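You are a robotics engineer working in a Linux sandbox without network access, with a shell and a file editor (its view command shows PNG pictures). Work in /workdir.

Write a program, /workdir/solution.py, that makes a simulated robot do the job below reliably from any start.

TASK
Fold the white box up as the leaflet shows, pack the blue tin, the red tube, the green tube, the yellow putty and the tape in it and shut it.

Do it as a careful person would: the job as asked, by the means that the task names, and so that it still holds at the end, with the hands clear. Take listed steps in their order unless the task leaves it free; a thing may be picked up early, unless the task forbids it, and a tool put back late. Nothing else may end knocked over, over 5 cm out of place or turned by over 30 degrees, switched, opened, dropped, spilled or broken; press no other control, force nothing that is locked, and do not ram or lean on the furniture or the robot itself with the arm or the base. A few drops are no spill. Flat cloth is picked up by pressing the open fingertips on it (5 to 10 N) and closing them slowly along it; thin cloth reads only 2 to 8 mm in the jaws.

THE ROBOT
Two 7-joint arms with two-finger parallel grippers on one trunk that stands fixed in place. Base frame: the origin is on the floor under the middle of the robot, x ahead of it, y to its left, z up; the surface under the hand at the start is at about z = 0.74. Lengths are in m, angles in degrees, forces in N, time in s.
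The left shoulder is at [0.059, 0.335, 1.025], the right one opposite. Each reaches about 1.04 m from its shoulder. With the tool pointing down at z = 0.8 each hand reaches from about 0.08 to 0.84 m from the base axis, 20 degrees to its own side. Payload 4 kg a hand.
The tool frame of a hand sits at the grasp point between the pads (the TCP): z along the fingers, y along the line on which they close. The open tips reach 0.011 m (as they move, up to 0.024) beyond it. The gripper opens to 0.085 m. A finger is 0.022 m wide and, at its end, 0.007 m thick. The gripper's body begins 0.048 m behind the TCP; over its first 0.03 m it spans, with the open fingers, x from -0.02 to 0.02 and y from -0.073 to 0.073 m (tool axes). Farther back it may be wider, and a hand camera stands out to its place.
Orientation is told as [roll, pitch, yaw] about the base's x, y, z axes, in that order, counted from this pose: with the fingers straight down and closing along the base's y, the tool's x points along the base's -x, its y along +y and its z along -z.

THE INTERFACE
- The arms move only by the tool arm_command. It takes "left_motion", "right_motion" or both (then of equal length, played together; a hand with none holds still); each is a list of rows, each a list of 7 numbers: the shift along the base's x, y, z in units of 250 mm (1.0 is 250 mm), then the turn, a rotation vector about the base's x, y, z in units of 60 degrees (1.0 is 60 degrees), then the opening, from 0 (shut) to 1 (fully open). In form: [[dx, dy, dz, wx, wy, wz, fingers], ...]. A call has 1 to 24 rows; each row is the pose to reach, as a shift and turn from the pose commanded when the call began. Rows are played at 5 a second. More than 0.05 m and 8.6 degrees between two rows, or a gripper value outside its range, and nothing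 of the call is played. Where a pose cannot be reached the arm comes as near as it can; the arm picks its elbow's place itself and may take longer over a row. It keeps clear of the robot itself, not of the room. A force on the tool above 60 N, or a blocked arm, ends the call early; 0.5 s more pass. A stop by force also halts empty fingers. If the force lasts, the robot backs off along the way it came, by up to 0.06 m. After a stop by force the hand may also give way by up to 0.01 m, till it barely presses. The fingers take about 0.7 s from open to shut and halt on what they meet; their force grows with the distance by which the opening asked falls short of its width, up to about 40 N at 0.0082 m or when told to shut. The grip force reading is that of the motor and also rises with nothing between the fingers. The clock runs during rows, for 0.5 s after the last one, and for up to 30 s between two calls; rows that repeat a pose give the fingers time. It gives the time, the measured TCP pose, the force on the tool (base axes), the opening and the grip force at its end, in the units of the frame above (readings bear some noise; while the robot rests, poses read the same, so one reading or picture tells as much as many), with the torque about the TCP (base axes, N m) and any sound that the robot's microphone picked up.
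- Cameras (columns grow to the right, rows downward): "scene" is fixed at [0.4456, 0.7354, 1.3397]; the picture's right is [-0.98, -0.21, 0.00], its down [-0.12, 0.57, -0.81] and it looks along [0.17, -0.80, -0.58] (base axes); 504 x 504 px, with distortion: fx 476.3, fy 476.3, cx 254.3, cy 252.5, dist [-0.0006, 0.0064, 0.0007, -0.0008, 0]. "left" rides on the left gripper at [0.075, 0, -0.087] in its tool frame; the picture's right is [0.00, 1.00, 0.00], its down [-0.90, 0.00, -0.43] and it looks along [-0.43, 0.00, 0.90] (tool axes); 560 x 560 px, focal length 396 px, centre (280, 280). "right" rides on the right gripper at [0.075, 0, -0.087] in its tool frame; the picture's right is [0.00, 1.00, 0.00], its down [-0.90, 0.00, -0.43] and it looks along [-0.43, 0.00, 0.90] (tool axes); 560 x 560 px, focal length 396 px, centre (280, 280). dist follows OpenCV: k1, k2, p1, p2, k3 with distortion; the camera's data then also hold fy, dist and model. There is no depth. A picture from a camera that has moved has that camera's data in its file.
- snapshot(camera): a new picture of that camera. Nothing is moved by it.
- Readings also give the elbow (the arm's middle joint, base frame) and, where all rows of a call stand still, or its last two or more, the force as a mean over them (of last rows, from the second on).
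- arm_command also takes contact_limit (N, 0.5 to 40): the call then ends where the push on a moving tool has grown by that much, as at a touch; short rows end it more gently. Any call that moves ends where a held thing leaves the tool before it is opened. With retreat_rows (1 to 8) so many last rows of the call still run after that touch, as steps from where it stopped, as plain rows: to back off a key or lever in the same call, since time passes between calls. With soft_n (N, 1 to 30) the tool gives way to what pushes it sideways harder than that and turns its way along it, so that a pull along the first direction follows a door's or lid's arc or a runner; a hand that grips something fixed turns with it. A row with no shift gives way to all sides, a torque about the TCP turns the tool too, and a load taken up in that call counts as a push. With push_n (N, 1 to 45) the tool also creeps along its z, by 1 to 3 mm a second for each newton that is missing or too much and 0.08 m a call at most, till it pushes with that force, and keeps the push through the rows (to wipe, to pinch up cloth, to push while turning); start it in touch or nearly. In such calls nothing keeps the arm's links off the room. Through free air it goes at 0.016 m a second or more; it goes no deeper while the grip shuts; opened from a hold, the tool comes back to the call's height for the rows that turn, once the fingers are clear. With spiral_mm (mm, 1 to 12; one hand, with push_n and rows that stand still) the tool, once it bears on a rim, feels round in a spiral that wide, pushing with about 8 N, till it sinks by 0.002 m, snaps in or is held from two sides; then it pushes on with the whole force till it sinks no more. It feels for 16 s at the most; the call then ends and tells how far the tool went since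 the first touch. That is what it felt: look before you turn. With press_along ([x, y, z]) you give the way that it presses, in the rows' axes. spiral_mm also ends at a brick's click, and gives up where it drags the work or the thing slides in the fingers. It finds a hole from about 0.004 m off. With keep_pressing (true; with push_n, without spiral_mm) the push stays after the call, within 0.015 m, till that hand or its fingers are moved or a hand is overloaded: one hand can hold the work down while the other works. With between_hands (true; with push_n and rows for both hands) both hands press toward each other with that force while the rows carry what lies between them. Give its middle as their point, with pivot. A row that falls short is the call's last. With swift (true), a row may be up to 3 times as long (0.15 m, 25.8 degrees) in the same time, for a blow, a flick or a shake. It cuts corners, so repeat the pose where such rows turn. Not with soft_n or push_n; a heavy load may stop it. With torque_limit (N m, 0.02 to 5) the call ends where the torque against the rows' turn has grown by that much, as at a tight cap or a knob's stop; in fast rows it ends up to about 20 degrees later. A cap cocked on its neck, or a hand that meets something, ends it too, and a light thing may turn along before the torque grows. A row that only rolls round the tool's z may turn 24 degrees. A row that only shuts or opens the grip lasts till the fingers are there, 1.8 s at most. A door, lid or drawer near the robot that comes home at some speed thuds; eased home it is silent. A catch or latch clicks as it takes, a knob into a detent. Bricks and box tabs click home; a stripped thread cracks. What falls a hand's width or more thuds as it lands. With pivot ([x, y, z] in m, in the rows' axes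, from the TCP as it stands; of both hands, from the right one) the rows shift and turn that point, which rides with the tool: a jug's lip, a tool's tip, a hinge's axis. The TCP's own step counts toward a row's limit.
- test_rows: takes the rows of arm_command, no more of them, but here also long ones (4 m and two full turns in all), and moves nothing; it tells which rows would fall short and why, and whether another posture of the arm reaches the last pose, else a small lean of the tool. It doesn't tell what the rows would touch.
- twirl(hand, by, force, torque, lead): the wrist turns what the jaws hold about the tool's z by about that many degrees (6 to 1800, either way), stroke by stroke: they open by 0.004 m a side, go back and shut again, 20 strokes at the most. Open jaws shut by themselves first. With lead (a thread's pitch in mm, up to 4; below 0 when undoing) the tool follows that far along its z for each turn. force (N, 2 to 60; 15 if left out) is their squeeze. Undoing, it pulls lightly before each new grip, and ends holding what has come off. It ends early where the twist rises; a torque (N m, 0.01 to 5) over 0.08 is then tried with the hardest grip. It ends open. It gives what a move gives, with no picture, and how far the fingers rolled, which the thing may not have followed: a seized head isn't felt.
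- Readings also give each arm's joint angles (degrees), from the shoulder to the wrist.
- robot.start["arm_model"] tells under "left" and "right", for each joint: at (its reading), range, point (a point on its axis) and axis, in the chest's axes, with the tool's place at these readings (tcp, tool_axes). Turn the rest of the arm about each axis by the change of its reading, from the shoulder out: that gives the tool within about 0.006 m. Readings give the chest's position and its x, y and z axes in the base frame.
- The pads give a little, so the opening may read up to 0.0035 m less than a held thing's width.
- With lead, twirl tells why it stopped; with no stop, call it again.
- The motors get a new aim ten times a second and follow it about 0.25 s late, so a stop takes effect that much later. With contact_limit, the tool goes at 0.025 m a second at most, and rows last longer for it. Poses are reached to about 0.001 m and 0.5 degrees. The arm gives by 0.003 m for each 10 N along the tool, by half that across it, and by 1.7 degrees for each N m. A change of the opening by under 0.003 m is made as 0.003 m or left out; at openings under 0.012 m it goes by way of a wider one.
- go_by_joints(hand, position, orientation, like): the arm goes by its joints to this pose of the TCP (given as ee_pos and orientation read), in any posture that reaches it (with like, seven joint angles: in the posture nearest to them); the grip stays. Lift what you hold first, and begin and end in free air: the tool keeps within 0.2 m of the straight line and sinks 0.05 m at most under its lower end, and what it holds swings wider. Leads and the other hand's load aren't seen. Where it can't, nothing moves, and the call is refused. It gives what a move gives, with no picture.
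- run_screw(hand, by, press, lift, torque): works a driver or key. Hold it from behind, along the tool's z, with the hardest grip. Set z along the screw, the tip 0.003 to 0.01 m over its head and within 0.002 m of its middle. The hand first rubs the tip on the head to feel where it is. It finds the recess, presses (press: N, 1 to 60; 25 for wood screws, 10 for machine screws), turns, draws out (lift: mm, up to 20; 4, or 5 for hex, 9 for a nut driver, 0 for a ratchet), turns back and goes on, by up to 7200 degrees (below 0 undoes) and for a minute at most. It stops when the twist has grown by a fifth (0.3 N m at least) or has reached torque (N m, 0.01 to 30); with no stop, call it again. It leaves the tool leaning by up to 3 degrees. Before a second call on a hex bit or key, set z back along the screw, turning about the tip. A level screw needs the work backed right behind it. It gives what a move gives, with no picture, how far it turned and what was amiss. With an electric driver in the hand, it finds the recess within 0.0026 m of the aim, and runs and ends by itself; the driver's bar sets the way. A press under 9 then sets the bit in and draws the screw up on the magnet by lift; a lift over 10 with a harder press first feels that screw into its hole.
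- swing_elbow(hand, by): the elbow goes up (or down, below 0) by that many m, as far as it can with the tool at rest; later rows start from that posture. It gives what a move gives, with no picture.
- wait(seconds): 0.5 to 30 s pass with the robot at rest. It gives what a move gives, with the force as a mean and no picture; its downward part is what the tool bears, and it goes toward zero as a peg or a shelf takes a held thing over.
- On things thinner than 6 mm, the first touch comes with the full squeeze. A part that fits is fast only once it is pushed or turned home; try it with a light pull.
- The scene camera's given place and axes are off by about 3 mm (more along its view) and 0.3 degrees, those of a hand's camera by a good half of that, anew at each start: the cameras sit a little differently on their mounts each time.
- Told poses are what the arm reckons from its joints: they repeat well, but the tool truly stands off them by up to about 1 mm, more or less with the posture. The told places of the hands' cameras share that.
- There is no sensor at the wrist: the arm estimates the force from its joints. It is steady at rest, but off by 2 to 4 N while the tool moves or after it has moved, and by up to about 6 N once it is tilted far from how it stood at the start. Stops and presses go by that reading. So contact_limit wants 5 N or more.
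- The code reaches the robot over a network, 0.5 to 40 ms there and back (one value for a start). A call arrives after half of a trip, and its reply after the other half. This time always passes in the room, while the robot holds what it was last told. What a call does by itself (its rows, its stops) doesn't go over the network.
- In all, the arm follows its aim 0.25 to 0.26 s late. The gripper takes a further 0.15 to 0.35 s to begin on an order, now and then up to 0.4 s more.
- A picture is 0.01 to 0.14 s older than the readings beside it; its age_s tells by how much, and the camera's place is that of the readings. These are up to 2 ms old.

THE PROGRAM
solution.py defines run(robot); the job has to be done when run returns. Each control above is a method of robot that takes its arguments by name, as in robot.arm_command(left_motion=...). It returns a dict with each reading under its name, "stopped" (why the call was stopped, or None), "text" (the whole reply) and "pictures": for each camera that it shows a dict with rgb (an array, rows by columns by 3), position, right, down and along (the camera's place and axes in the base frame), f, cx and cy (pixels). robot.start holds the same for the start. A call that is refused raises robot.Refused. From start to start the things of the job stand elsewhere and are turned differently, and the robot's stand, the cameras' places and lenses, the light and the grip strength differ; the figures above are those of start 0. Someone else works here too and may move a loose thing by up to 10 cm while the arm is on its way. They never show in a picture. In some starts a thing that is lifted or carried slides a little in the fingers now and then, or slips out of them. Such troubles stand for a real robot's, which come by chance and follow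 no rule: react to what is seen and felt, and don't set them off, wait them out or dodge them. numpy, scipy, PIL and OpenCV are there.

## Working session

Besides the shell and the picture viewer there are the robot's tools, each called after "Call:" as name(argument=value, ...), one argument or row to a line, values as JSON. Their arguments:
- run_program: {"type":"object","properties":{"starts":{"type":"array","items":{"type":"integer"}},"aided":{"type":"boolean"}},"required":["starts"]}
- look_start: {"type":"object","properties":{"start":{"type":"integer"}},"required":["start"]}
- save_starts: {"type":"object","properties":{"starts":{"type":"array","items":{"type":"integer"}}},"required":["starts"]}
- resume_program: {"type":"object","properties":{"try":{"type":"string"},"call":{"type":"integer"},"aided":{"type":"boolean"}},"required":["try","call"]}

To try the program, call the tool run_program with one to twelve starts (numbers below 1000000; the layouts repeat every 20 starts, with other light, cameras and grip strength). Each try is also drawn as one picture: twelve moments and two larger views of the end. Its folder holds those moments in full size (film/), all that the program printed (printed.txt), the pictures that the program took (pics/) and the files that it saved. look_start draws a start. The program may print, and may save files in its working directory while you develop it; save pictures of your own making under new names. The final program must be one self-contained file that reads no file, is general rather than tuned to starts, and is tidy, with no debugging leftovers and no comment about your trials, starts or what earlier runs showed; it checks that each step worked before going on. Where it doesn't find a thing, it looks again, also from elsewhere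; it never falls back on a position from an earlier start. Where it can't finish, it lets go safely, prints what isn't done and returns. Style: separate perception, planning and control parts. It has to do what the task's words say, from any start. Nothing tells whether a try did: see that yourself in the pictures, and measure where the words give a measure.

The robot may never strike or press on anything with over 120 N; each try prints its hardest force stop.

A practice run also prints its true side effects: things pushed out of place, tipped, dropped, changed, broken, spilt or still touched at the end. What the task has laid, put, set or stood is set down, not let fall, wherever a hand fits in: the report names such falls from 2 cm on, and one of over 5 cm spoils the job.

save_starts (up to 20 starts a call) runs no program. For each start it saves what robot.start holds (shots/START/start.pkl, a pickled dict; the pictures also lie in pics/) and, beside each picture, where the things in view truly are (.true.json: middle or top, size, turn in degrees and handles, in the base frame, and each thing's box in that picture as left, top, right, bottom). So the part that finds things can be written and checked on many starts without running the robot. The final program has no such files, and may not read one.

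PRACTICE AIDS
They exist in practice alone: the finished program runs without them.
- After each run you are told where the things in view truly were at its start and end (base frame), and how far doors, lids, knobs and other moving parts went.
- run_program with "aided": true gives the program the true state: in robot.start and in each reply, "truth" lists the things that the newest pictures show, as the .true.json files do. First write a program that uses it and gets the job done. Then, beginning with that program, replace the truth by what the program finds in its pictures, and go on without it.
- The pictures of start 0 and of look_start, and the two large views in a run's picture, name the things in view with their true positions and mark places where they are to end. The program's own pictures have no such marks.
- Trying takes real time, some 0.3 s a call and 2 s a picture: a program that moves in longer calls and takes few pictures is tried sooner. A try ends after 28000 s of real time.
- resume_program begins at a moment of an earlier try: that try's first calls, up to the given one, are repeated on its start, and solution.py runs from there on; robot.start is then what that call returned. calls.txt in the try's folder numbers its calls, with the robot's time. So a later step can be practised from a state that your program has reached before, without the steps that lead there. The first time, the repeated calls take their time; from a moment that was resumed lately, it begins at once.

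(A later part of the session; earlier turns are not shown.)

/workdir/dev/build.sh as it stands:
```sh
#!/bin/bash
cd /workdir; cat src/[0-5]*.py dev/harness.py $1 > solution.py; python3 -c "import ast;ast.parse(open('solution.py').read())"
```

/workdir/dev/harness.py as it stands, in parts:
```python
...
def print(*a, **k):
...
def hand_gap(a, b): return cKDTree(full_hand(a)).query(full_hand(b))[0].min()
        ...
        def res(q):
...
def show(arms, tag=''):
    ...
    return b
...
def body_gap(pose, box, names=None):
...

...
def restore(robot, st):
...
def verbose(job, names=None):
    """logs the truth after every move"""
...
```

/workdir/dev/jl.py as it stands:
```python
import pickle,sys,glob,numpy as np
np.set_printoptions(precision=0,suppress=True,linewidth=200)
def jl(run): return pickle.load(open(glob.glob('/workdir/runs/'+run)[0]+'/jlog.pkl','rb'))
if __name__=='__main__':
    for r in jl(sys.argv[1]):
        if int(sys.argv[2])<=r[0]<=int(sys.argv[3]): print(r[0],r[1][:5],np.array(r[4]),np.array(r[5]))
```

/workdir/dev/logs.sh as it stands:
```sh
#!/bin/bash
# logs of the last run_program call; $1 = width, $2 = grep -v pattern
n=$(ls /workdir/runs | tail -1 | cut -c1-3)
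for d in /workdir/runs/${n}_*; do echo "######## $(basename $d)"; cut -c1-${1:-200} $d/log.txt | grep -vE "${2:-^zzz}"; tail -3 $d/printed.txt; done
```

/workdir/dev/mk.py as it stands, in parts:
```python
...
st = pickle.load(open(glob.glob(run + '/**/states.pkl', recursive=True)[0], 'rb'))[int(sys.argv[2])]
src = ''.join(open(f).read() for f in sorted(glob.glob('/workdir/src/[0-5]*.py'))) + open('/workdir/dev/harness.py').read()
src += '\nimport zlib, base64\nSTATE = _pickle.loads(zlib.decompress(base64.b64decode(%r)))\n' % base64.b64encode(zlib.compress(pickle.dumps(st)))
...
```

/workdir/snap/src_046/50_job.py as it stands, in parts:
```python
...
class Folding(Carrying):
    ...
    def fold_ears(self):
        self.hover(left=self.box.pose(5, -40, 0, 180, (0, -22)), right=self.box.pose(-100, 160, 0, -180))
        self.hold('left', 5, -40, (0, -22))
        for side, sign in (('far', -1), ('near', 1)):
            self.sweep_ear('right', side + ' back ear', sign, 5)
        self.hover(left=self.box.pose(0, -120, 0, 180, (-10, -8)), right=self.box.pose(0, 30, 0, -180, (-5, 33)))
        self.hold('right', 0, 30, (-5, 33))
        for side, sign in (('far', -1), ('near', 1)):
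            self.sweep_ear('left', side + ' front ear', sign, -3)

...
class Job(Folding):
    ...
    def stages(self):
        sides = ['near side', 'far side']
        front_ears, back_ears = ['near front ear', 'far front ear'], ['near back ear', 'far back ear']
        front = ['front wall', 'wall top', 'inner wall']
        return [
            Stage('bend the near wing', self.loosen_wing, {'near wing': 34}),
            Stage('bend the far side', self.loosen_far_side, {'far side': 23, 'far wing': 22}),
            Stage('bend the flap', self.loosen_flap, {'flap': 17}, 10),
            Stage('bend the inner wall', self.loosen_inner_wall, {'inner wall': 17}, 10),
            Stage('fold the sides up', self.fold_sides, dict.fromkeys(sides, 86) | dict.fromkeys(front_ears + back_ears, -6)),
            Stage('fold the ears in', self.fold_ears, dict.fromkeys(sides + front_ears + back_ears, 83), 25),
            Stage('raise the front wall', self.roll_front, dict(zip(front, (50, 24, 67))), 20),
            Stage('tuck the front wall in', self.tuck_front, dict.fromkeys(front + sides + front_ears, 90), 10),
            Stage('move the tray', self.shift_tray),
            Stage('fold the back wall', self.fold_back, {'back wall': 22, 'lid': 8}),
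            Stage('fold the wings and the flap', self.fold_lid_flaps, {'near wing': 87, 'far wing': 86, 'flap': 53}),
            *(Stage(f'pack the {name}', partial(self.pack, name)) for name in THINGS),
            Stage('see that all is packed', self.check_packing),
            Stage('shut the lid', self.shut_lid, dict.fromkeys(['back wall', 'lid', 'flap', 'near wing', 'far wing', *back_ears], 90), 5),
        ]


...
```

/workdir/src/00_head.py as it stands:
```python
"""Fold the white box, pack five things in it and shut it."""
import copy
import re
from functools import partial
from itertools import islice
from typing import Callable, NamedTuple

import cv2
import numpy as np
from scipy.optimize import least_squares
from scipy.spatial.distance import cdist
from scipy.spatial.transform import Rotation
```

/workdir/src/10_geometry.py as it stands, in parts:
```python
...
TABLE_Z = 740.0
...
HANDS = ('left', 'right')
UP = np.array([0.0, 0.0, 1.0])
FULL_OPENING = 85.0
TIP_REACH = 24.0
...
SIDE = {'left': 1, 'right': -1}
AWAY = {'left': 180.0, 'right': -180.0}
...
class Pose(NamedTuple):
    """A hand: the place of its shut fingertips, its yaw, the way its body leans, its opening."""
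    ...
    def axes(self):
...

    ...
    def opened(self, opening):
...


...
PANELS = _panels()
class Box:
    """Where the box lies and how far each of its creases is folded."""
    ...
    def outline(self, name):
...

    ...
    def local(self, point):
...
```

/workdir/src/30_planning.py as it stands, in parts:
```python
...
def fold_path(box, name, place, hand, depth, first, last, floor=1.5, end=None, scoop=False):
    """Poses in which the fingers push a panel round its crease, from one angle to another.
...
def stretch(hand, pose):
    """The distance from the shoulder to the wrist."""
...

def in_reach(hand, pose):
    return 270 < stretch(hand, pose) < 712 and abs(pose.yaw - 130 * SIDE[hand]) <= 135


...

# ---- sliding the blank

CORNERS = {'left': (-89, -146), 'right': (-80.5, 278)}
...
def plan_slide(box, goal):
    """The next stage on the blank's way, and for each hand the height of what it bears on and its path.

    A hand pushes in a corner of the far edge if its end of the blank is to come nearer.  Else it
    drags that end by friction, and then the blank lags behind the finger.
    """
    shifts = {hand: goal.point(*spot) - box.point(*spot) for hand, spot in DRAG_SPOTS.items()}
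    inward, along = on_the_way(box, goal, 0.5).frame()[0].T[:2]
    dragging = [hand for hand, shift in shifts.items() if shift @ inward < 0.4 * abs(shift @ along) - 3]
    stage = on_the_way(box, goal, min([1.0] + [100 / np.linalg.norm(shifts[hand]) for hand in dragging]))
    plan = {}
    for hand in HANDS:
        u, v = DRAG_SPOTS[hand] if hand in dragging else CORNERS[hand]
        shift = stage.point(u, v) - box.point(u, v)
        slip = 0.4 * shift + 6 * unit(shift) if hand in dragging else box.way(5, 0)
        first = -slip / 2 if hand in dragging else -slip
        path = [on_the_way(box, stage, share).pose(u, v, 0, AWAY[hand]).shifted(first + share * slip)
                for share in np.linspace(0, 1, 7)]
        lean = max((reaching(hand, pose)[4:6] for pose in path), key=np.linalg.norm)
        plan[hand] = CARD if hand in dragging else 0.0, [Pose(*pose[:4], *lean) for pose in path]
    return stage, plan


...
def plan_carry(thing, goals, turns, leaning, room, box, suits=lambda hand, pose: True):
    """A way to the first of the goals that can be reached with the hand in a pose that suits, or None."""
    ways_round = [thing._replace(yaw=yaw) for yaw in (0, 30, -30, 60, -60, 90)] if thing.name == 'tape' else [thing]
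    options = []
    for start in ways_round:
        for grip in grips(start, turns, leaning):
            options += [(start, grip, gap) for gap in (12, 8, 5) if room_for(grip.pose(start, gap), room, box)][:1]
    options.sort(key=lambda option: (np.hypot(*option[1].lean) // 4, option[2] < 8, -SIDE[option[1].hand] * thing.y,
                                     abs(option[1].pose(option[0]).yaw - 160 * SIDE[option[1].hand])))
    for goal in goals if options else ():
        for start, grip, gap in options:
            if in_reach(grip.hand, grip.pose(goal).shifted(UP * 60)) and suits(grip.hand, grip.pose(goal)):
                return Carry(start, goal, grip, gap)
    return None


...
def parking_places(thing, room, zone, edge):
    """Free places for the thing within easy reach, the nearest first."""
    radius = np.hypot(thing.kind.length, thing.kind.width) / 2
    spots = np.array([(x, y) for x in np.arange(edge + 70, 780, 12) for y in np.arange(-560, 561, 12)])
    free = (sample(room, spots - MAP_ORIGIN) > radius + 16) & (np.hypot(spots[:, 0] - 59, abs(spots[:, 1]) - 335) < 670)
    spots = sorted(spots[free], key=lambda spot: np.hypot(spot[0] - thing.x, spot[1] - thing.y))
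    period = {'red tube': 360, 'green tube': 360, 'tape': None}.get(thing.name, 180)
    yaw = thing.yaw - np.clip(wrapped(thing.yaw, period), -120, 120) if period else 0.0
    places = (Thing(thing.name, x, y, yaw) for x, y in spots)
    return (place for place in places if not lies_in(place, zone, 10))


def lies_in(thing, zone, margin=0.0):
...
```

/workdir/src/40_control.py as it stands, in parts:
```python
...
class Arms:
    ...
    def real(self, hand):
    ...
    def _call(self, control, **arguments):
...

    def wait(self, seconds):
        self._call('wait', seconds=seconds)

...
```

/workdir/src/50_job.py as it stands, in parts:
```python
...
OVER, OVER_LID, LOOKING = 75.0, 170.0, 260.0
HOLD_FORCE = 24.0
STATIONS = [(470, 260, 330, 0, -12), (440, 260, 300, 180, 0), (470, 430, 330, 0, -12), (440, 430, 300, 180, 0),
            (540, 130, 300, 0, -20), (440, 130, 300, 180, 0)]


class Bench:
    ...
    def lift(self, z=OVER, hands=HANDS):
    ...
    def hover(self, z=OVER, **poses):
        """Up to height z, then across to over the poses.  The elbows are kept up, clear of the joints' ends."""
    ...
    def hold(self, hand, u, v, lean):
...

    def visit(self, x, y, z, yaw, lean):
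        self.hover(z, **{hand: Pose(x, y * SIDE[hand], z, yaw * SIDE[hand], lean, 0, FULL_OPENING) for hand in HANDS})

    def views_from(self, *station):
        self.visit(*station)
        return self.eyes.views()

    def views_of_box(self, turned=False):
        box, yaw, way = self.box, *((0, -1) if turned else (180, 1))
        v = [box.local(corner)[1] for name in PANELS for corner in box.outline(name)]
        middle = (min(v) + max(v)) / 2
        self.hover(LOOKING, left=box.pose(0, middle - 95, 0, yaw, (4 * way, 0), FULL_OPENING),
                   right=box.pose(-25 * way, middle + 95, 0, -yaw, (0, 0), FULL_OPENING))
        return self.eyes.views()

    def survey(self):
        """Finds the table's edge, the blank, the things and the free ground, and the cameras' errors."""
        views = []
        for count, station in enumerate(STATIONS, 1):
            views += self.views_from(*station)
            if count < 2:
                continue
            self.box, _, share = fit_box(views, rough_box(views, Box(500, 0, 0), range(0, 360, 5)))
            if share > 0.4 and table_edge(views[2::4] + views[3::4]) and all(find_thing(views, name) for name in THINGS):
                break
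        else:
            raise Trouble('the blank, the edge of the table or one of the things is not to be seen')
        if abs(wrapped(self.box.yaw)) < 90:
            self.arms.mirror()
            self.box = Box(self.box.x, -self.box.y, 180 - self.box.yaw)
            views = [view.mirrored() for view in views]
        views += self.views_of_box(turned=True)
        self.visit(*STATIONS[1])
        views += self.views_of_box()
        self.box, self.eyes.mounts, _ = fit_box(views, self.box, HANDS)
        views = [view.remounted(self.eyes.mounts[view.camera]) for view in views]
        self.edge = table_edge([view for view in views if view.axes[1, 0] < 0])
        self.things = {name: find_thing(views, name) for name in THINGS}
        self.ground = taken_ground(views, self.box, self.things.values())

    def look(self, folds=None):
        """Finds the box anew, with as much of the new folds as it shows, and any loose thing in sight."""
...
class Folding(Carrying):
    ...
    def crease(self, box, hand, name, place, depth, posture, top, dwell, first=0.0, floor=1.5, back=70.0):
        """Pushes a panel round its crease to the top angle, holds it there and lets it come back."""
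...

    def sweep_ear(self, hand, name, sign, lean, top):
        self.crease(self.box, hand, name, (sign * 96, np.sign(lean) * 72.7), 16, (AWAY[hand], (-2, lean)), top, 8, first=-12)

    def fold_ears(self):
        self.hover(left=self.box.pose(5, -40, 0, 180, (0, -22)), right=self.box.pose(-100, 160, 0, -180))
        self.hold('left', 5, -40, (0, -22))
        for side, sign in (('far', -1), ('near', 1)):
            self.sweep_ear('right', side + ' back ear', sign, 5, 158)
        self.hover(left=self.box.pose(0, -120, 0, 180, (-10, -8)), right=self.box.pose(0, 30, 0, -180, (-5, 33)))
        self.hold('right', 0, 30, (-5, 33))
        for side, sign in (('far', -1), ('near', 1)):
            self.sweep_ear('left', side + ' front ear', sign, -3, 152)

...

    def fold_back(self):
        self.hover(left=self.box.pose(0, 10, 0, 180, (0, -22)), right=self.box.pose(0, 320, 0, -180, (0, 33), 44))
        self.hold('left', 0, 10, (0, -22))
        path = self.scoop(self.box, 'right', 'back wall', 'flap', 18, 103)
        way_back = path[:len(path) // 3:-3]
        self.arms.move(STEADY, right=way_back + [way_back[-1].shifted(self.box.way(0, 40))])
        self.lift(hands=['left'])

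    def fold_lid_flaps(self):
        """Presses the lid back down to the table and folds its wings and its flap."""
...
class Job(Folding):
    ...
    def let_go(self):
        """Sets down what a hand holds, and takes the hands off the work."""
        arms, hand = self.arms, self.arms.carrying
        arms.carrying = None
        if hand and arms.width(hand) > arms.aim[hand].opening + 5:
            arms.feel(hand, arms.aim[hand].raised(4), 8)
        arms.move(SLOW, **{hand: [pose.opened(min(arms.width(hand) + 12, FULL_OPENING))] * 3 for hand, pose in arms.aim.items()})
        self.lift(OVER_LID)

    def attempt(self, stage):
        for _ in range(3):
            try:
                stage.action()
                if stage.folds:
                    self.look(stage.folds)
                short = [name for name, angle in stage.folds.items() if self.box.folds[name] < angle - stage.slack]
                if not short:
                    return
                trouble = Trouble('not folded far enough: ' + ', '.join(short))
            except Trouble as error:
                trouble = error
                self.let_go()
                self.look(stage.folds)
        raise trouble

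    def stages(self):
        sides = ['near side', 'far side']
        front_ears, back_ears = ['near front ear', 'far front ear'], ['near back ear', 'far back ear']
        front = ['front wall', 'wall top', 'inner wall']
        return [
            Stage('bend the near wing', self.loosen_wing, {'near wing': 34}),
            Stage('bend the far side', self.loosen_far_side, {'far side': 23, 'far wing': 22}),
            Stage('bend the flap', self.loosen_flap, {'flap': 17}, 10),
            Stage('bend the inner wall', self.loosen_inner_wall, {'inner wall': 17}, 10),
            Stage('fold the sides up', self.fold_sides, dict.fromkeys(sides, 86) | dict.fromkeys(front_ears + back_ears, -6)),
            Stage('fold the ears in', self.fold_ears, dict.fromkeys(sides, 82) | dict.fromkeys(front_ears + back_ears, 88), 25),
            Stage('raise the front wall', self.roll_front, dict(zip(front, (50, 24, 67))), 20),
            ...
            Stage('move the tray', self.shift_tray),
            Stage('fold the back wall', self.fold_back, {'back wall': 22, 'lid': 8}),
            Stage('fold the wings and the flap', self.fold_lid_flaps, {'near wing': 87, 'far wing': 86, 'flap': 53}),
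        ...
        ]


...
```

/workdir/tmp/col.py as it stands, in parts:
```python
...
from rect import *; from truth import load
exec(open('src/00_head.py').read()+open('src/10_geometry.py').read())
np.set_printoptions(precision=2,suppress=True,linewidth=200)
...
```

```bash
cd /workdir && cat > dev/jr.py <<'E'
import sys,glob; sys.path.insert(0,'/workdir/dev')
from jl import *
pat=sys.argv[1]
for d in sorted(glob.glob('/workdir/runs/'+pat+'*')):
    try: L=jl(d.split('/')[-1])
    except Exception: continue
    for k,h in ((4,'L'),(5,'R')):
        q=np.array([r[k] for r in L]); odd=[r for r in L if r[k][1]<-3 or abs(r[k][2])>110 or abs(r[k][4])>100 or abs(r[k][5])>112 or abs(r[k][6])>170 or r[k][3]>138]
        steps={}
        for r in odd: steps.setdefault(r[2],[]).append(r[0])
        print(d.split('/')[-1],h,' '.join('%d..%d'%(a,b) for a,b in zip(q.min(0),q.max(0))),' '.join('%s:%d-%d'%(s[-8:],c[0],c[-1]) for s,c in steps.items()))
E
python3 dev/jr.py 046; python3 dev/jr.py 047_start18;  python3 dev/jr.py 047_start2
```

```text
046_start0 L -30..80 8..70 -62..29 37..116 -47..52 7..102 -92..175 :14-17 pack:429-431
046_start0 R -37..83 6..82 -59..42 2..124 -46..21 4..97 -81..165 
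046_start14 L -48..99 5..62 -83..38 51..132 -70..39 10..95 -106..175 :14-17
046_start14 R -36..93 10..61 -56..35 47..136 -75..46 6..82 -123..158 
046_start2 L -36..96 4..50 -44..57 76..140 -90..56 5..78 -141..168 sen_wing:32-33 id_flaps:382-387 pack:437-438
046_start2 R -46..107 5..52 -74..49 72..137 -79..49 0..84 -133..166 
047_start18 L -73..81 6..62 -76..26 51..117 -23..45 10..92 -94..175 :13-16
047_start18 R -73..83 6..59 -76..30 53..123 -41..45 5..91 -84..175 :13-16
047_start2 L -73..96 4..47 -105..20 90..138 -86..57 11..89 -141..173 sen_wing:35-36 old_ears:301-302
047_start2 R -73..107 5..52 -108..35 85..137 -48..50 -2..92 -134..173 old_ears:300-302
```

```bash
cd /workdir && cat > dev/ed.py <<'E'
def sub(f,a,b,n=1):
    s=open(f).read(); assert s.count(a)>=1,(f,a); assert n==0 or s.count(a)==n,(f,a,s.count(a)); open(f,'w').write(s.replace(a,b))
J,P,C,V,G,H,HEAD='src/50_job.py','src/30_planning.py','src/40_control.py','src/20_perception.py','src/10_geometry.py','dev/harness.py','src/00_head.py'
E
python3 - <<'E'
exec(open('dev/ed.py').read())
sub(J,'''    def sweep_ear(self, hand, name, sign, lean, top):
        self.crease(self.box, hand, name, (sign * 96, np.sign(lean) * 72.7), 16, (AWAY[hand], (-2, lean)), top, 8, first=-12)
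''','''    def sweep_ear(self, hand, name, sign, lean, first=-12, top=145):
        self.crease(self.box, hand, name, (sign * 96, np.sign(lean) * 72.7), 16, (AWAY[hand], (-2, lean)), top, 8, first)
''')
sub(J,"sign, 5, 158)","sign, 5)")
sub(J,"sign, -3, 152)","sign, -3)")
sub(J,"dict.fromkeys(sides, 82) | dict.fromkeys(front_ears + back_ears, 88), 25)","dict.fromkeys(sides + front_ears + back_ears, 83), 25)")
sub(J,'''    def fold_back(self):
''','''    def square_back_ears(self):
        """An ear that has sprung back jams the back wall.  The sides now bear a firmer fold of the ears."""
        for side, sign in (('far', -1), ('near', 1)):
            self.hover(left=self.box.pose(-15 * sign, 10, 0, 180, (-6 * sign, -22)), right=self.box.pose(45 * sign, 130, 0, -180))
            self.hold('left', -15 * sign, 10, (-6 * sign, -22))
            self.sweep_ear('right', side + ' back ear', sign, 5, 65, 153)

    def fold_back(self):
        self.square_back_ears()
''')
sub(J,'''    def visit(self, x, y, z, yaw, lean):
        self.hover(z, **{hand: Pose(x, y * SIDE[hand], z, yaw * SIDE[hand], lean, 0, FULL_OPENING) for hand in HANDS})

    def views_from(self, *station):
        self.visit(*station)
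        return self.eyes.views()

    def views_of_box(self, turned=False):
        box, yaw, way = self.box, *((0, -1) if turned else (180, 1))
        v = [box.local(corner)[1] for name in PANELS for corner in box.outline(name)]
        middle = (min(v) + max(v)) / 2
        self.hover(LOOKING, left=box.pose(0, middle - 95, 0, yaw, (4 * way, 0), FULL_OPENING),
                   right=box.pose(-25 * way, middle + 95, 0, -yaw, (0, 0), FULL_OPENING))
        return self.eyes.views()
''','''    def regroup(self, station):
        """Takes both arms, whatever their posture, to a station."""
        for hand in HANDS:
            self.arms.untwist(hand, station.pose(hand))

    def views_from(self, station):
        self.hover(station.z, **{hand: station.pose(hand) for hand in HANDS})
        return self.eyes.views()

    def views_of_box(self, turned=False):
        self.hover(LOOKING, **viewpoints(self.box, turned))
        return self.eyes.views()
''')
sub(J,'''STATIONS = [(470, 260, 330, 0, -12), (440, 260, 300, 180, 0), (470, 430, 330, 0, -12), (440, 430, 300, 180, 0),
            (540, 130, 300, 0, -20), (440, 130, 300, 180, 0)]
''','')
sub(J,"self.views_from(*station)","self.views_from(station)",0)
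sub(J,"self.visit(*STATIONS[1])","self.regroup(STATIONS[1])")
sub(J,'''        views = []
        for count''','''        self.regroup(STATIONS[0])
        views = []
        for count''')
sub(J,'''                self.let_go()
                self.look(stage.folds)''','''                self.let_go()
                self.regroup(STATIONS[1])
                self.look(stage.folds)''')
sub(J,'''        self.lift(OVER_LID)

    def attempt''','''        for hand in HANDS:
            with suppress(Trouble):
                self.lift(LOOKING, [hand])

    def attempt''')
sub(HEAD,"from functools","from contextlib import suppress\nfrom functools")
sub(P,'''def in_reach(hand, pose):
    return 270 < stretch(hand, pose) < 712 and abs(pose.yaw - 130 * SIDE[hand]) <= 135
''','''def wrist_turn(hand, pose):
    """The last joint's angle, roughly, while the elbow is up."""
    return 177 - pose.yaw * SIDE[hand] + np.degrees(np.arctan2(pose.y * SIDE[hand] - 335, pose.x - 59))


def in_reach(hand, pose):
    return 270 < stretch(hand, pose) < 712 and -125 < wrist_turn(hand, pose) < 170 and pose.yaw * SIDE[hand] < 275
''')
sub(P,'''# ---- sliding the blank
''','''# ---- looking

class Station(NamedTuple):
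    """A place from which the left hand's camera sees much of the table; the right hand's is opposite."""
    x: float
    y: float
    z: float
    yaw: float
    lean: float

    def pose(self, hand):
        return Pose(self.x, self.y * SIDE[hand], self.z, self.yaw * SIDE[hand], self.lean, 0, FULL_OPENING)


STATIONS = [Station(470, 260, 330, 0, -12), Station(440, 260, 300, 180, 0), Station(470, 430, 330, 22, -12),
            Station(440, 430, 300, 180, 0), Station(540, 160, 300, 0, -20), Station(440, 160, 300, 180, 0)]


def viewpoints(box, turned):
    """For each hand, a pose over its half of the box; turned round, the cameras' errors show."""
    v = [box.local(corner)[1] for name in PANELS for corner in box.outline(name)]
    middle = (min(v) + max(v)) / 2
    yaw, way = (0, -1) if turned else (180, 1)
    poses = {'left': box.pose(0, middle - 95, 0, yaw, (4 * way, 0), FULL_OPENING),
             'right': box.pose(-25 * way, middle + 95, 0, -yaw, (0, 0), FULL_OPENING)}
    return {hand: pose._replace(yaw=pose.yaw + SIDE[hand] * max(wrist_turn(hand, pose) - 168, 0))
            for hand, pose in poses.items()}


# ---- sliding the blank
''')
sub(P,'''    for goal in goals if options else ():
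        for start, grip, gap in options:
''','''    for start, grip, gap in options:
        for goal in goals:
''')
sub(P,'''    return (place for place in places if not lies_in(place, zone, 10))''','''    return list(islice((place for place in places if not lies_in(place, zone, 10)), 150))''')
sub(C,'''    def wait(self, seconds):''','''    def untwist(self, hand, pose):
        """Takes a hand through free air to the pose, with its arm in the posture that all the work needs."""
        spin = pose.axes @ np.diag([-1.0, 1.0, -1.0]) * np.outer(self.flip, self.flip)
        position = (pose.tip - pose.axes[:, 2] * TIP_REACH + UP * TABLE_Z) * self.flip / 1000
        self._call('go_by_joints', hand=self.real(hand), position=position.tolist(),
                   orientation=Rotation.from_matrix(spin).as_euler('xyz', degrees=True).tolist(),
                   like=[0, 10, -12, 92, 3, 74, float(wrist_turn(hand, pose))])
        self.aim[hand] = pose.opened(self.aim[hand].opening)

    def wait(self, seconds):''')
E
cat > dev/e1.py <<'E'

def run(robot):
    job = restore(robot, STATE); verbose(job, ['back wall','lid','near side','far side','near back ear','far back ear','wall top'])
    job.fold_back(); job.look({'back wall': 50, 'lid': 8})
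    job.fold_lid_flaps(); job.look({'near wing': 87, 'far wing': 86, 'flap': 53})
E
python3 dev/mk.py 046_start2 352 dev/e1.py
```

```text
046_start2
```

Call:
resume_program(
  try="046_start2",
  call=352,
  aided=true,
)

```text
start 2: the program ran to its end; ended at 850 s after 90 calls; force stops 0; side effects: none; picture: runs/048_start2/film.png
truly, at the start (base frame, m): white box middle [0.392, -0.035, 0.741], turned -1.0 degrees; blue tin middle [0.469, 0.357, 0.749], turned -51.0 degrees; white box inside top [0.392, -0.034, 0.742], turned -1.0 degrees; red tube middle [0.319, 0.32, 0.748], turned 2.0 degrees; green tube middle [0.426, -0.308, 0.748], turned 13.0 degrees; yellow putty middle [0.531, -0.31, 0.748], turned 142.0 degrees; tape middle [0.615, -0.345, 0.749], turned 118.0 degrees; white box right back ear middle [0.498, 0.063, 0.741], turned to 0.0 degrees (shut 90.0, open 0.0); white box back wall middle [0.393, 0.065, 0.741], turned to -0.0 degrees (shut 90.0, open 0.0); white box right lid wing middle [0.49, 0.163, 0.741], turned to 0.0 degrees (shut 90.0, open 0.0); white box lid middle [0.394, 0.16, 0.741], turned to 0.0 degrees (shut 90.0, open 0.0); white box right front ear middle [0.496, -0.138, 0.741], turned to -0.0 degrees (shut 90.0, open 0.0); white box inner wall middle [0.39, -0.189, 0.741], turned to -0.0 degrees (shut 90.0, open 0.0); white box wall top middle [0.39, -0.162, 0.741], turned to -0.0 degrees (shut 90.0, open 0.0); white box right side middle [0.498, -0.036, 0.741], turned to -0.0 degrees (shut 90.0, open 0.0); white box front wall middle [0.391, -0.135, 0.741], turned to -0.0 degrees (shut 90.0, open 0.0)
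truly, at the end (base frame, m): white box middle [0.379, -0.084, 0.741], turned 0.0 degrees; blue tin middle [0.469, 0.357, 0.749], turned -51.0 degrees; white box inside top [0.379, -0.083, 0.742], turned 0.0 degrees; red tube middle [0.321, 0.355, 0.748], turned -1.0 degrees; green tube middle [0.426, -0.308, 0.748], turned 13.0 degrees; yellow putty middle [0.531, -0.31, 0.748], turned 142.0 degrees; tape middle [0.615, -0.345, 0.749], turned 118.0 degrees; white box lid flap middle [0.379, 0.156, 0.861], turned to 54.9 degrees (shut 90.0, open 0.0); white box right lid wing middle [0.457, 0.087, 0.822], turned to 87.6 degrees (shut 90.0, open 0.0); white box lid middle [0.379, 0.094, 0.804], turned to -0.6 degrees (shut 90.0, open 0.0); white box left lid wing middle [0.302, 0.087, 0.822], turned to 91.1 degrees (shut 90.0, open 0.0); white box wall top middle [0.379, -0.157, 0.79], turned to 88.7 degrees (shut 90.0, open 0.0); white box inner wall middle [0.379, -0.154, 0.766], turned to 90.5 degrees (shut 90.0, open 0.0); white box front wall middle [0.379, -0.16, 0.766], turned to 89.4 degrees (shut 90.0, open 0.0); white box left side middle [0.297, -0.084, 0.766], turned to 89.2 degrees (shut 90.0, open 0.0); white box right side middle [0.46, -0.084, 0.766], turned to 89.2 degrees (shut 90.0, open 0.0)
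truly, parts that move: white box right back ear turns from 90 (shut) to 0 (open) degrees: 0 at the start, -20.3 to 151.2 on the way, 89.5 at the end; white box back wall turns from 90 (shut) to 0 (open) degrees: -0 at the start, -1.7 to 90.5 on the way, 31.9 at the end; white box right lid wing turns from 90 (shut) to 0 (open) degrees: 0 at the start, 0 to 146.7 on the way, 87.6 at the end; white box lid turns from 90 (shut) to 0 (open) degrees: 0 at the start, -0.6 to 2.6 on the way, -0.6 at the end; white box right front ear turns from 90 (shut) to 0 (open) degrees: -0 at the start, -20.4 to 141.2 on the way, 89.6 at the end; white box inner wall turns from 90 (shut) to 0 (open) degrees: -0 at the start, -0 to 123.9 on the way, 90.5 at the end; white box wall top turns from 90 (shut) to 0 (open) degrees: -0 at the start, -3.2 to 92.1 on the way, 88.7 at the end; white box right side turns from 90 (shut) to 0 (open) degrees: -0 at the start, -0 to 144.5 on the way, 89.2 at the end
```

```bash
cd /workdir && dev/logs.sh 170
```

```text
######## 048_start2
== fold_back call 0
    L[ 9.6 9.9 74.6] F[1 1 1] w0 R[-55.8 126.2 72.7] F[ 1 -0 1] w0 TOP=89 BACK=-0 LID=0 NS=89 NBE=81 FS=89 FBE=82 box 374.1 84.9 177.2/0
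    L[ 9.4 10 74.6] F[ 1 1 -0] w0 R[-55.7 126 72.2] F[1 1 1] w0 TOP=89 BACK=-0 LID=0 NS=89 NBE=81 FS=89 FBE=82 box 374.1 84.9 177.2/0
    L[12.8 10 8 ] F[2 2 1] w0 R[-46.1 128.9 72.3] F[1 1 0] w0 TOP=89 BACK=-0 LID=0 NS=89 NBE=81 FS=89 FBE=82 box 377.3 85.1 180.1/0
    L[12.8 10.2 3.5] F[ 2 -1 23] w0 R[-45.7 129.1 72.5] F[1 1 0] w0 TOP=89 BACK=-0 LID=0 NS=89 NBE=81 FS=89 FBE=82 box 377.3 85.1 180.1/0
    L[12.8 10.2 3.5] F[ 3 -1 23] w0 R[-99.7 101.9 72.3] F[ 0 -0 -0] w0 TOP=89 BACK=-0 LID=0 NS=89 NBE=81 FS=89 FBE=82 box 377.3 85.1 180.1/0
   ~~ hand gap 4 at row 10/13 {'right': array([ 428.5,   39.8,   15.5, -180.1,    2. ,   -5. ,    0. ])}
    L[12.8 10.1 3.5] F[ 3 -1 22] w0 R[-50.7 45 12.7] F[ 1 1 -1] w0 TOP=89 BACK=0 LID=0 NS=89 NBE=81 FS=89 FBE=151 box 377.3 85.0 180.0/0
   ~~ hand gap 4 at row 0/14 {'right': array([ 428.5,   39.8,   15.5, -180.1,    2. ,   -5. ,    0. ])}
    L[12.8 10.3 3.5] F[ 2 -1 22] w0 R[-50.9 98.1 13.3] F[-0 -2 -1] w0 TOP=89 BACK=0 LID=0 NS=89 NBE=81 FS=89 FBE=90 box 377.4 84.9 180.1/0
    L[12.8 10.3 3.5] F[ 3 -1 22] w0 R[-51 97.9 72.7] F[-0 -1 -1] w0 TOP=89 BACK=0 LID=0 NS=89 NBE=81 FS=89 FBE=90 box 377.4 84.9 180.1/0
    L[12.5 10.3 75 ] F[1 2 2] w0 R[-51.2 98.8 72.1] F[-1 -0 -1] w0 TOP=89 BACK=0 LID=0 NS=89 NBE=81 FS=89 FBE=90 box 377.1 85.6 180.1/0
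    L[-16.8 9.8 74.7] F[1 0 1] w0 R[ 44.2 129.4 72.6] F[-1 -0 -0] w0 TOP=89 BACK=0 LID=0 NS=89 NBE=81 FS=89 FBE=90 box 377.1 85.6 180.1/0
    L[-16.8 10.3 75.1] F[1 0 2] w0 R[ 43.8 129.2 72.3] F[-1 -1 0] w0 TOP=89 BACK=0 LID=0 NS=89 NBE=81 FS=89 FBE=90 box 377.1 85.6 180.1/0
    L[-17 9.9 7.9] F[2 1 2] w0 R[ 43.8 129.1 72.3] F[-1 -1 -0] w0 TOP=89 BACK=0 LID=0 NS=89 NBE=81 FS=89 FBE=90 box 377.1 85.6 180.1/0
    L[-16.8 10 3.5] F[ 6 -2 19] w0 R[ 44 129.1 72.4] F[-0 -1 -0] w0 TOP=89 BACK=0 LID=0 NS=89 NBE=81 FS=89 FBE=90 box 377.2 85.6 180.0/0
    L[-16.8 10.1 3.4] F[ 7 -3 24] w0 R[ 44.1 129.1 72.4] F[-0 -1 -0] w0 TOP=89 BACK=0 LID=0 NS=89 NBE=81 FS=89 FBE=90 box 377.2 85.6 180.0/0
    L[-17 10 3.4] F[ 6 -3 23] w0 R[ 99.3 101.4 72.7] F[-1 -2 1] w0 TOP=89 BACK=0 LID=0 NS=89 NBE=81 FS=89 FBE=90 box 377.2 85.5 180.1/0
   ~~ hand gap 3 at row 10/13 {'right': array([ 328.5,   40.2,   15.5, -180.1,    2. ,   -5. ,    0. ])}
    L[-16.8 10 3.4] F[ 6 -2 24] w0 R[49.2 43.8 12.9] F[-0 1 -0] w0 TOP=89 BACK=0 LID=0 NS=89 NBE=151 FS=89 FBE=90 box 377.4 85.2 180.1/0
   ~~ hand gap 3 at row 0/14 {'right': array([ 328.5,   40.2,   15.5, -180.1,    2. ,   -5. ,    0. ])}
    L[-16.8 9.9 3.3] F[ 6 -2 24] w0 R[50.2 98.5 13.1] F[ 0 -1 -1] w0 TOP=89 BACK=0 LID=0 NS=89 NBE=90 FS=89 FBE=90 box 377.7 85.0 180.0/0
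    L[-16.8 9.9 3.3] F[ 6 -2 24] w0 R[50.3 98.7 72.8] F[ 1 -0 -0] w0 TOP=89 BACK=0 LID=0 NS=89 NBE=90 FS=89 FBE=90 box 377.7 85.0 180.0/0
    L[-16.1 9.3 75.2] F[ 2 1 -0] w0 R[50 98.6 72.3] F[ 1 -0 -0] w0 TOP=89 BACK=0 LID=0 NS=89 NBE=90 FS=89 FBE=90 box 377.5 85.0 180.1/0
    L[-1.6 9.4 74.8] F[2 2 0] w0 R[ 0.7 318.5 72.3] F[-0 -1 0] w44 TOP=89 BACK=0 LID=0 NS=89 NBE=90 FS=89 FBE=90 box 377.5 85.0 180.1/0
    L[-1.8 9.3 75 ] F[2 2 0] w0 R[ 0.3 319.1 72.2] F[-0 -1 0] w44 TOP=89 BACK=0 LID=0 NS=89 NBE=90 FS=89 FBE=90 box 377.5 85.0 180.1/0
    L[-1.8 9.4 6.9] F[1 1 1] w0 R[ 0 318.9 72.2] F[-0 -1 0] w44 TOP=89 BACK=0 LID=0 NS=89 NBE=90 FS=89 FBE=90 box 377.4 85.0 180.1/0
    L[-1.9 9 2.9] F[ 4 -3 21] w0 R[ -0.3 318.9 72.3] F[ 0 -1 0] w44 TOP=89 BACK=0 LID=0 NS=89 NBE=90 FS=89 FBE=90 box 377.7 85.0 179.9/0
    L[-1.9 9.1 2.9] F[ 4 -4 21] w0 R[ -0.6 295.8 72.5] F[1 1 0] w44 TOP=89 BACK=0 LID=0 NS=89 NBE=90 FS=89 FBE=90 box 377.7 85.0 179.9/0
    L[-2 9.2 2.9] F[ 3 -1 21] w0 R[ -0.1 7.7 215.4] F[-0 1 1] w44 TOP=89 BACK=90 LID=0 NS=89 NBE=90 FS=89 FBE=90 box 378.0 84.6 180.1/0
    L[-2.2 9.3 2.7] F[ 3 -1 21] w0 R[ 1 261.6 138.6] F[ 0 -1 0] w44 TOP=89 BACK=62 LID=0 NS=89 NBE=90 FS=89 FBE=90 box 378.0 84.5 180.1/0
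    L[-0.8 8.9 75.2] F[2 1 1] w0 R[ 0.9 261.4 138.3] F[-0 -1 0] w44 TOP=89 BACK=62 LID=0 NS=89 NBE=90 FS=89 FBE=90 box 378.0 84.7 180.2/0
    L[ -0.6 8.6 170.1] F[ 2 -1 -0] w0 R[ 1.1 261.4 167.5] F[ 1 0 -0] w44 TOP=89 BACK=62 LID=-0 NS=89 NBE=90 FS=89 FBE=90 box 378.0 84.4 180.2/0
    L[ -1.5 18.7 260.7] F[ 3 1 -1] w85 R[-24.5 208.3 257.8] F[ 0 -1 -0] w85 TOP=89 BACK=62 LID=-0 NS=89 NBE=90 FS=89 FBE=90 box 378.0 84.4 180.2/0
  SHORT {'BACK': 33, 'LID': 4}
  look true 128 84 180.3/0 err [ 0.8  1.  -0.1] BACK~62(33) LID=-0 t=755
== fold_lid_flaps call 54
    L[-1.7 91.8 75 ] F[2 1 2] w0 R[-24.6 209.1 257.8] F[ 1 -0 0] w85 TOP=89 BACK=36 LID=-0 NS=89 NBE=90 FS=89 FBE=90 box 378.1 84.9 180.2/0
    L[ -1.9 128.9 6.6] F[2 1 1] w0 R[-25.2 198 257.6] F[ 1 -1 0] w85 TOP=89 BACK=30 LID=-0 NS=89 NBE=89 FS=89 FBE=90 box 378.0 74.0 180.0/30
    L[ -1.4 127.1 7.7] F[1 1 1] w0 R[-25.2 198 257.6] F[ 1 -1 0] w85 TOP=89 BACK=30 LID=-0 NS=89 NBE=89 FS=89 FBE=90 box 378.0 74.0 180.0/30
    L[ -1.5 127.4 3.2] F[ 5 -1 16] w0 R[-25 198 257.8] F[ 1 -1 0] w85 TOP=89 BACK=30 LID=0 NS=89 NBE=89 FS=89 FBE=90 box 378.0 74.0 180.0/30
    L[ -1.5 127.5 3 ] F[ 6 -3 23] w0 R[-24.9 198 257.8] F[ 1 -0 0] w85 TOP=89 BACK=30 LID=0 NS=89 NBE=89 FS=89 FBE=90 box 378.0 74.0 180.0/30
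    L[ -1.5 127.6 3 ] F[ 6 -3 23] w0 R[126.6 205 72.6] F[0 0 0] w0 TOP=89 BACK=30 LID=0 NS=89 NBE=89 FS=89 FBE=90 box 378.0 74.0 180.0/30
    L[ -1.8 127.7 3 ] F[ 5 -2 22] w0 R[ 59.8 198 17.4] F[ 2 -1 3] w0 TOP=89 BACK=30 LID=0 NS=89 NBE=89 FS=89 FBE=90 box 378.0 74.0 180.0/30
    L[ -2 126.9 2.9] F[ 5 -2 22] w0 R[100 197 27.3] F[-1 -1 0] w0 TOP=89 BACK=30 LID=0 NS=89 NBE=89 FS=89 FBE=90 box 378.0 73.0 180.0/30
    L[ -2.1 126.9 2.9] F[ 5 -2 22] w0 R[101 197 72.4] F[ 0 -1 -0] w0 TOP=89 BACK=30 LID=0 NS=89 NBE=89 FS=89 FBE=90 box 378.0 73.0 180.0/30
    L[ -2.1 127 2.9] F[ 5 -2 22] w0 R[-133.6 226.2 72.2] F[ 0 -1 1] w0 TOP=89 BACK=30 LID=0 NS=89 NBE=89 FS=89 FBE=90 box 378.0 73.0 180.0/30
    L[ -1.2 127.1 2.9] F[ 4 -2 22] w0 R[-64.1 212 19.4] F[-3 -1 1] w0 TOP=89 BACK=30 LID=0 NS=89 NBE=89 FS=89 FBE=90 box 379.0 73.0 180.0/30
    L[ -1.3 127.3 2.9] F[ 5 -2 23] w0 R[-101.7 211.7 27.9] F[1 0 2] w0 TOP=89 BACK=30 LID=0 NS=89 NBE=89 FS=89 FBE=90 box 379.0 73.0 180.0/30
    L[ -1.3 127.3 2.9] F[ 5 -2 22] w0 R[-101.2 211.6 72.6] F[-0 -0 -0] w0 TOP=89 BACK=30 LID=0 NS=89 NBE=89 FS=89 FBE=90 box 379.0 73.0 180.0/30
    L[ -1.4 127.3 2.9] F[ 4 -2 23] w0 R[ -0.3 286.6 73.2] F[ 1 -2 -1] w44 TOP=89 BACK=30 LID=0 NS=89 NBE=89 FS=89 FBE=90 box 379.0 73.0 180.0/30
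    L[ -1.5 127.4 2.9] F[ 4 -2 23] w0 R[ -0.5 227.9 38 ] F[1 4 0] w45 TOP=89 BACK=30 LID=0 NS=89 NBE=89 FS=89 FBE=90 box 379.0 73.0 180.0/30
    L[ -1.5 127.4 2.9] F[ 4 -2 23] w0 R[ -0.1 258.7 25.7] F[ 1 -1 -0] w44 TOP=89 BACK=30 LID=0 NS=89 NBE=89 FS=89 FBE=90 box 379.0 73.0 180.0/30
    L[ -1.5 127.4 2.9] F[ 4 -2 22] w0 R[ -0.4 259.8 72.8] F[ 1 -0 -1] w44 TOP=89 BACK=30 LID=0 NS=89 NBE=89 FS=89 FBE=90 box 379.0 73.0 180.0/30
    L[ -1.5 127.4 2.9] F[ 4 -2 22] w0 R[ -0.7 327.3 72.3] F[-0 -1 0] w0 TOP=89 BACK=30 LID=0 NS=89 NBE=89 FS=89 FBE=90 box 379.0 73.0 180.0/30
    L[ 0 43.4 5.4] F[ 1 1 -1] w0 R[ -0.6 338.1 72.2] F[ 0 -0 0] w0 TOP=89 BACK=32 LID=0 NS=89 NBE=89 FS=89 FBE=90 box 379.0 83.7 180.1/0
    L[-0.6 43.8 75.4] F[ 1 -0 -1] w0 R[ -0.6 338.3 72.2] F[ 0 -0 0] w0 TOP=89 BACK=32 LID=-1 NS=89 NBE=89 FS=89 FBE=90 box 379.0 83.9 180.1/0
    L[ -0.2 43.8 170.2] F[-0 1 -0] w0 R[ -0.8 338.7 167.3] F[-1 0 0] w0 TOP=89 BACK=32 LID=-1 NS=89 NBE=89 FS=89 FBE=90 box 379.0 84.0 180.0/0
    L[ -0.4 -7.4 260.4] F[2 1 0] w85 R[-24.8 181.3 257.7] F[-1 1 0] w85 TOP=89 BACK=32 LID=-1 NS=89 NBE=89 FS=89 FBE=90 box 378.9 84.0 180.0/0
  SHORT {'FLAP': 41}
  look true 129 84 180.0/0 err [ 0.9  0.6 -0.5] FLAP=55(41) NW=91 FW=88 t=850
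```

```bash
cd /workdir && cat > dev/off.py <<'E'
import glob,os,builtins
os.chdir('/workdir/tmp')
exec(''.join(open(f).read() for f in sorted(glob.glob('/workdir/src/[0-5]*.py')))+open('/workdir/dev/harness.py').read())
print=builtins.print
TRAY=dict.fromkeys(['near side','far side','front wall','wall top','inner wall','near front ear','far front ear','near back ear','far back ear'],90)
E
cat > tmp/t21.py <<'E'
exec(open('/workdir/dev/off.py').read())
import itertools
b=Box(400,85,180,TRAY); res=[]
for rl in (5,10,14):
  for sign in (1,):
    post=b.pose(0,0,0,-180,(-2,rl)); path=fold_path(b,'near back ear',(96,72.7),post,16,65,153)
    for u,v,lu,lv in itertools.product((-15,-25,-35),(10,0,20),(-6,-12,-18),(-22,-16,-10)):
        p=b.pose(u,v,1.5,180,(lu,lv)); g=min(hand_gap(p,q) for q in path[-5::2]); w=body_gap(p,b)
        res.append((round(min(g,w+6)),rl,u,v,lu,lv,round(g),round(w)))
for rl in (5,10,14): print([r for r in sorted(res)[::-1] if r[1]==rl][:4])
E
python3 tmp/t21.py
```

```text
[(8, 5, -35, 0, -6, -22, 9, 2), (7, 5, -15, 0, -6, -22, 7, 1), (7, 5, -15, 0, -12, -22, 9, 1), (7, 5, -15, 0, -18, -22, 8, 1)]
[(9, 10, -35, 10, -12, -22, 9, 3), (8, 10, -25, 10, -18, -22, 9, 2), (8, 10, -35, 10, -6, -22, 8, 7), (8, 10, -35, 10, -18, -22, 9, 2)]
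[(13, 14, -15, 10, -6, -22, 13, 7), (13, 14, -15, 10, -12, -22, 13, 7), (13, 14, -25, 10, -6, -22, 14, 7), (13, 14, -25, 10, -12, -22, 13, 7)]
```

```bash
cd /workdir && python3 - <<'E'
exec(open('dev/ed.py').read())
sub(J,'''            self.hover(left=self.box.pose(-15 * sign, 10, 0, 180, (-6 * sign, -22)), right=self.box.pose(45 * sign, 130, 0, -180))
            self.hold('left', -15 * sign, 10, (-6 * sign, -22))
            self.sweep_ear('right', side + ' back ear', sign, 5, 65, 153)
''','''            self.hover(left=self.box.pose(-20 * sign, 10, 0, 180, (-6 * sign, -22)), right=self.box.pose(45 * sign, 130, 0, -180))
            self.hold('left', -20 * sign, 10, (-6 * sign, -22))
            self.sweep_ear('right', side + ' back ear', sign, 13, 65, 153)
''')
sub(J,"{'back wall': 22, 'lid': 8}","dict.fromkeys(back_ears, 89) | {'back wall': 35}")
sub(J,"{'near wing': 87, 'far wing': 86, 'flap': 53}","{'back wall': 32, 'near wing': 88, 'far wing': 87, 'flap': 54}")
E
dev/build.sh dev/e0.py
```

```text
(no output)
```

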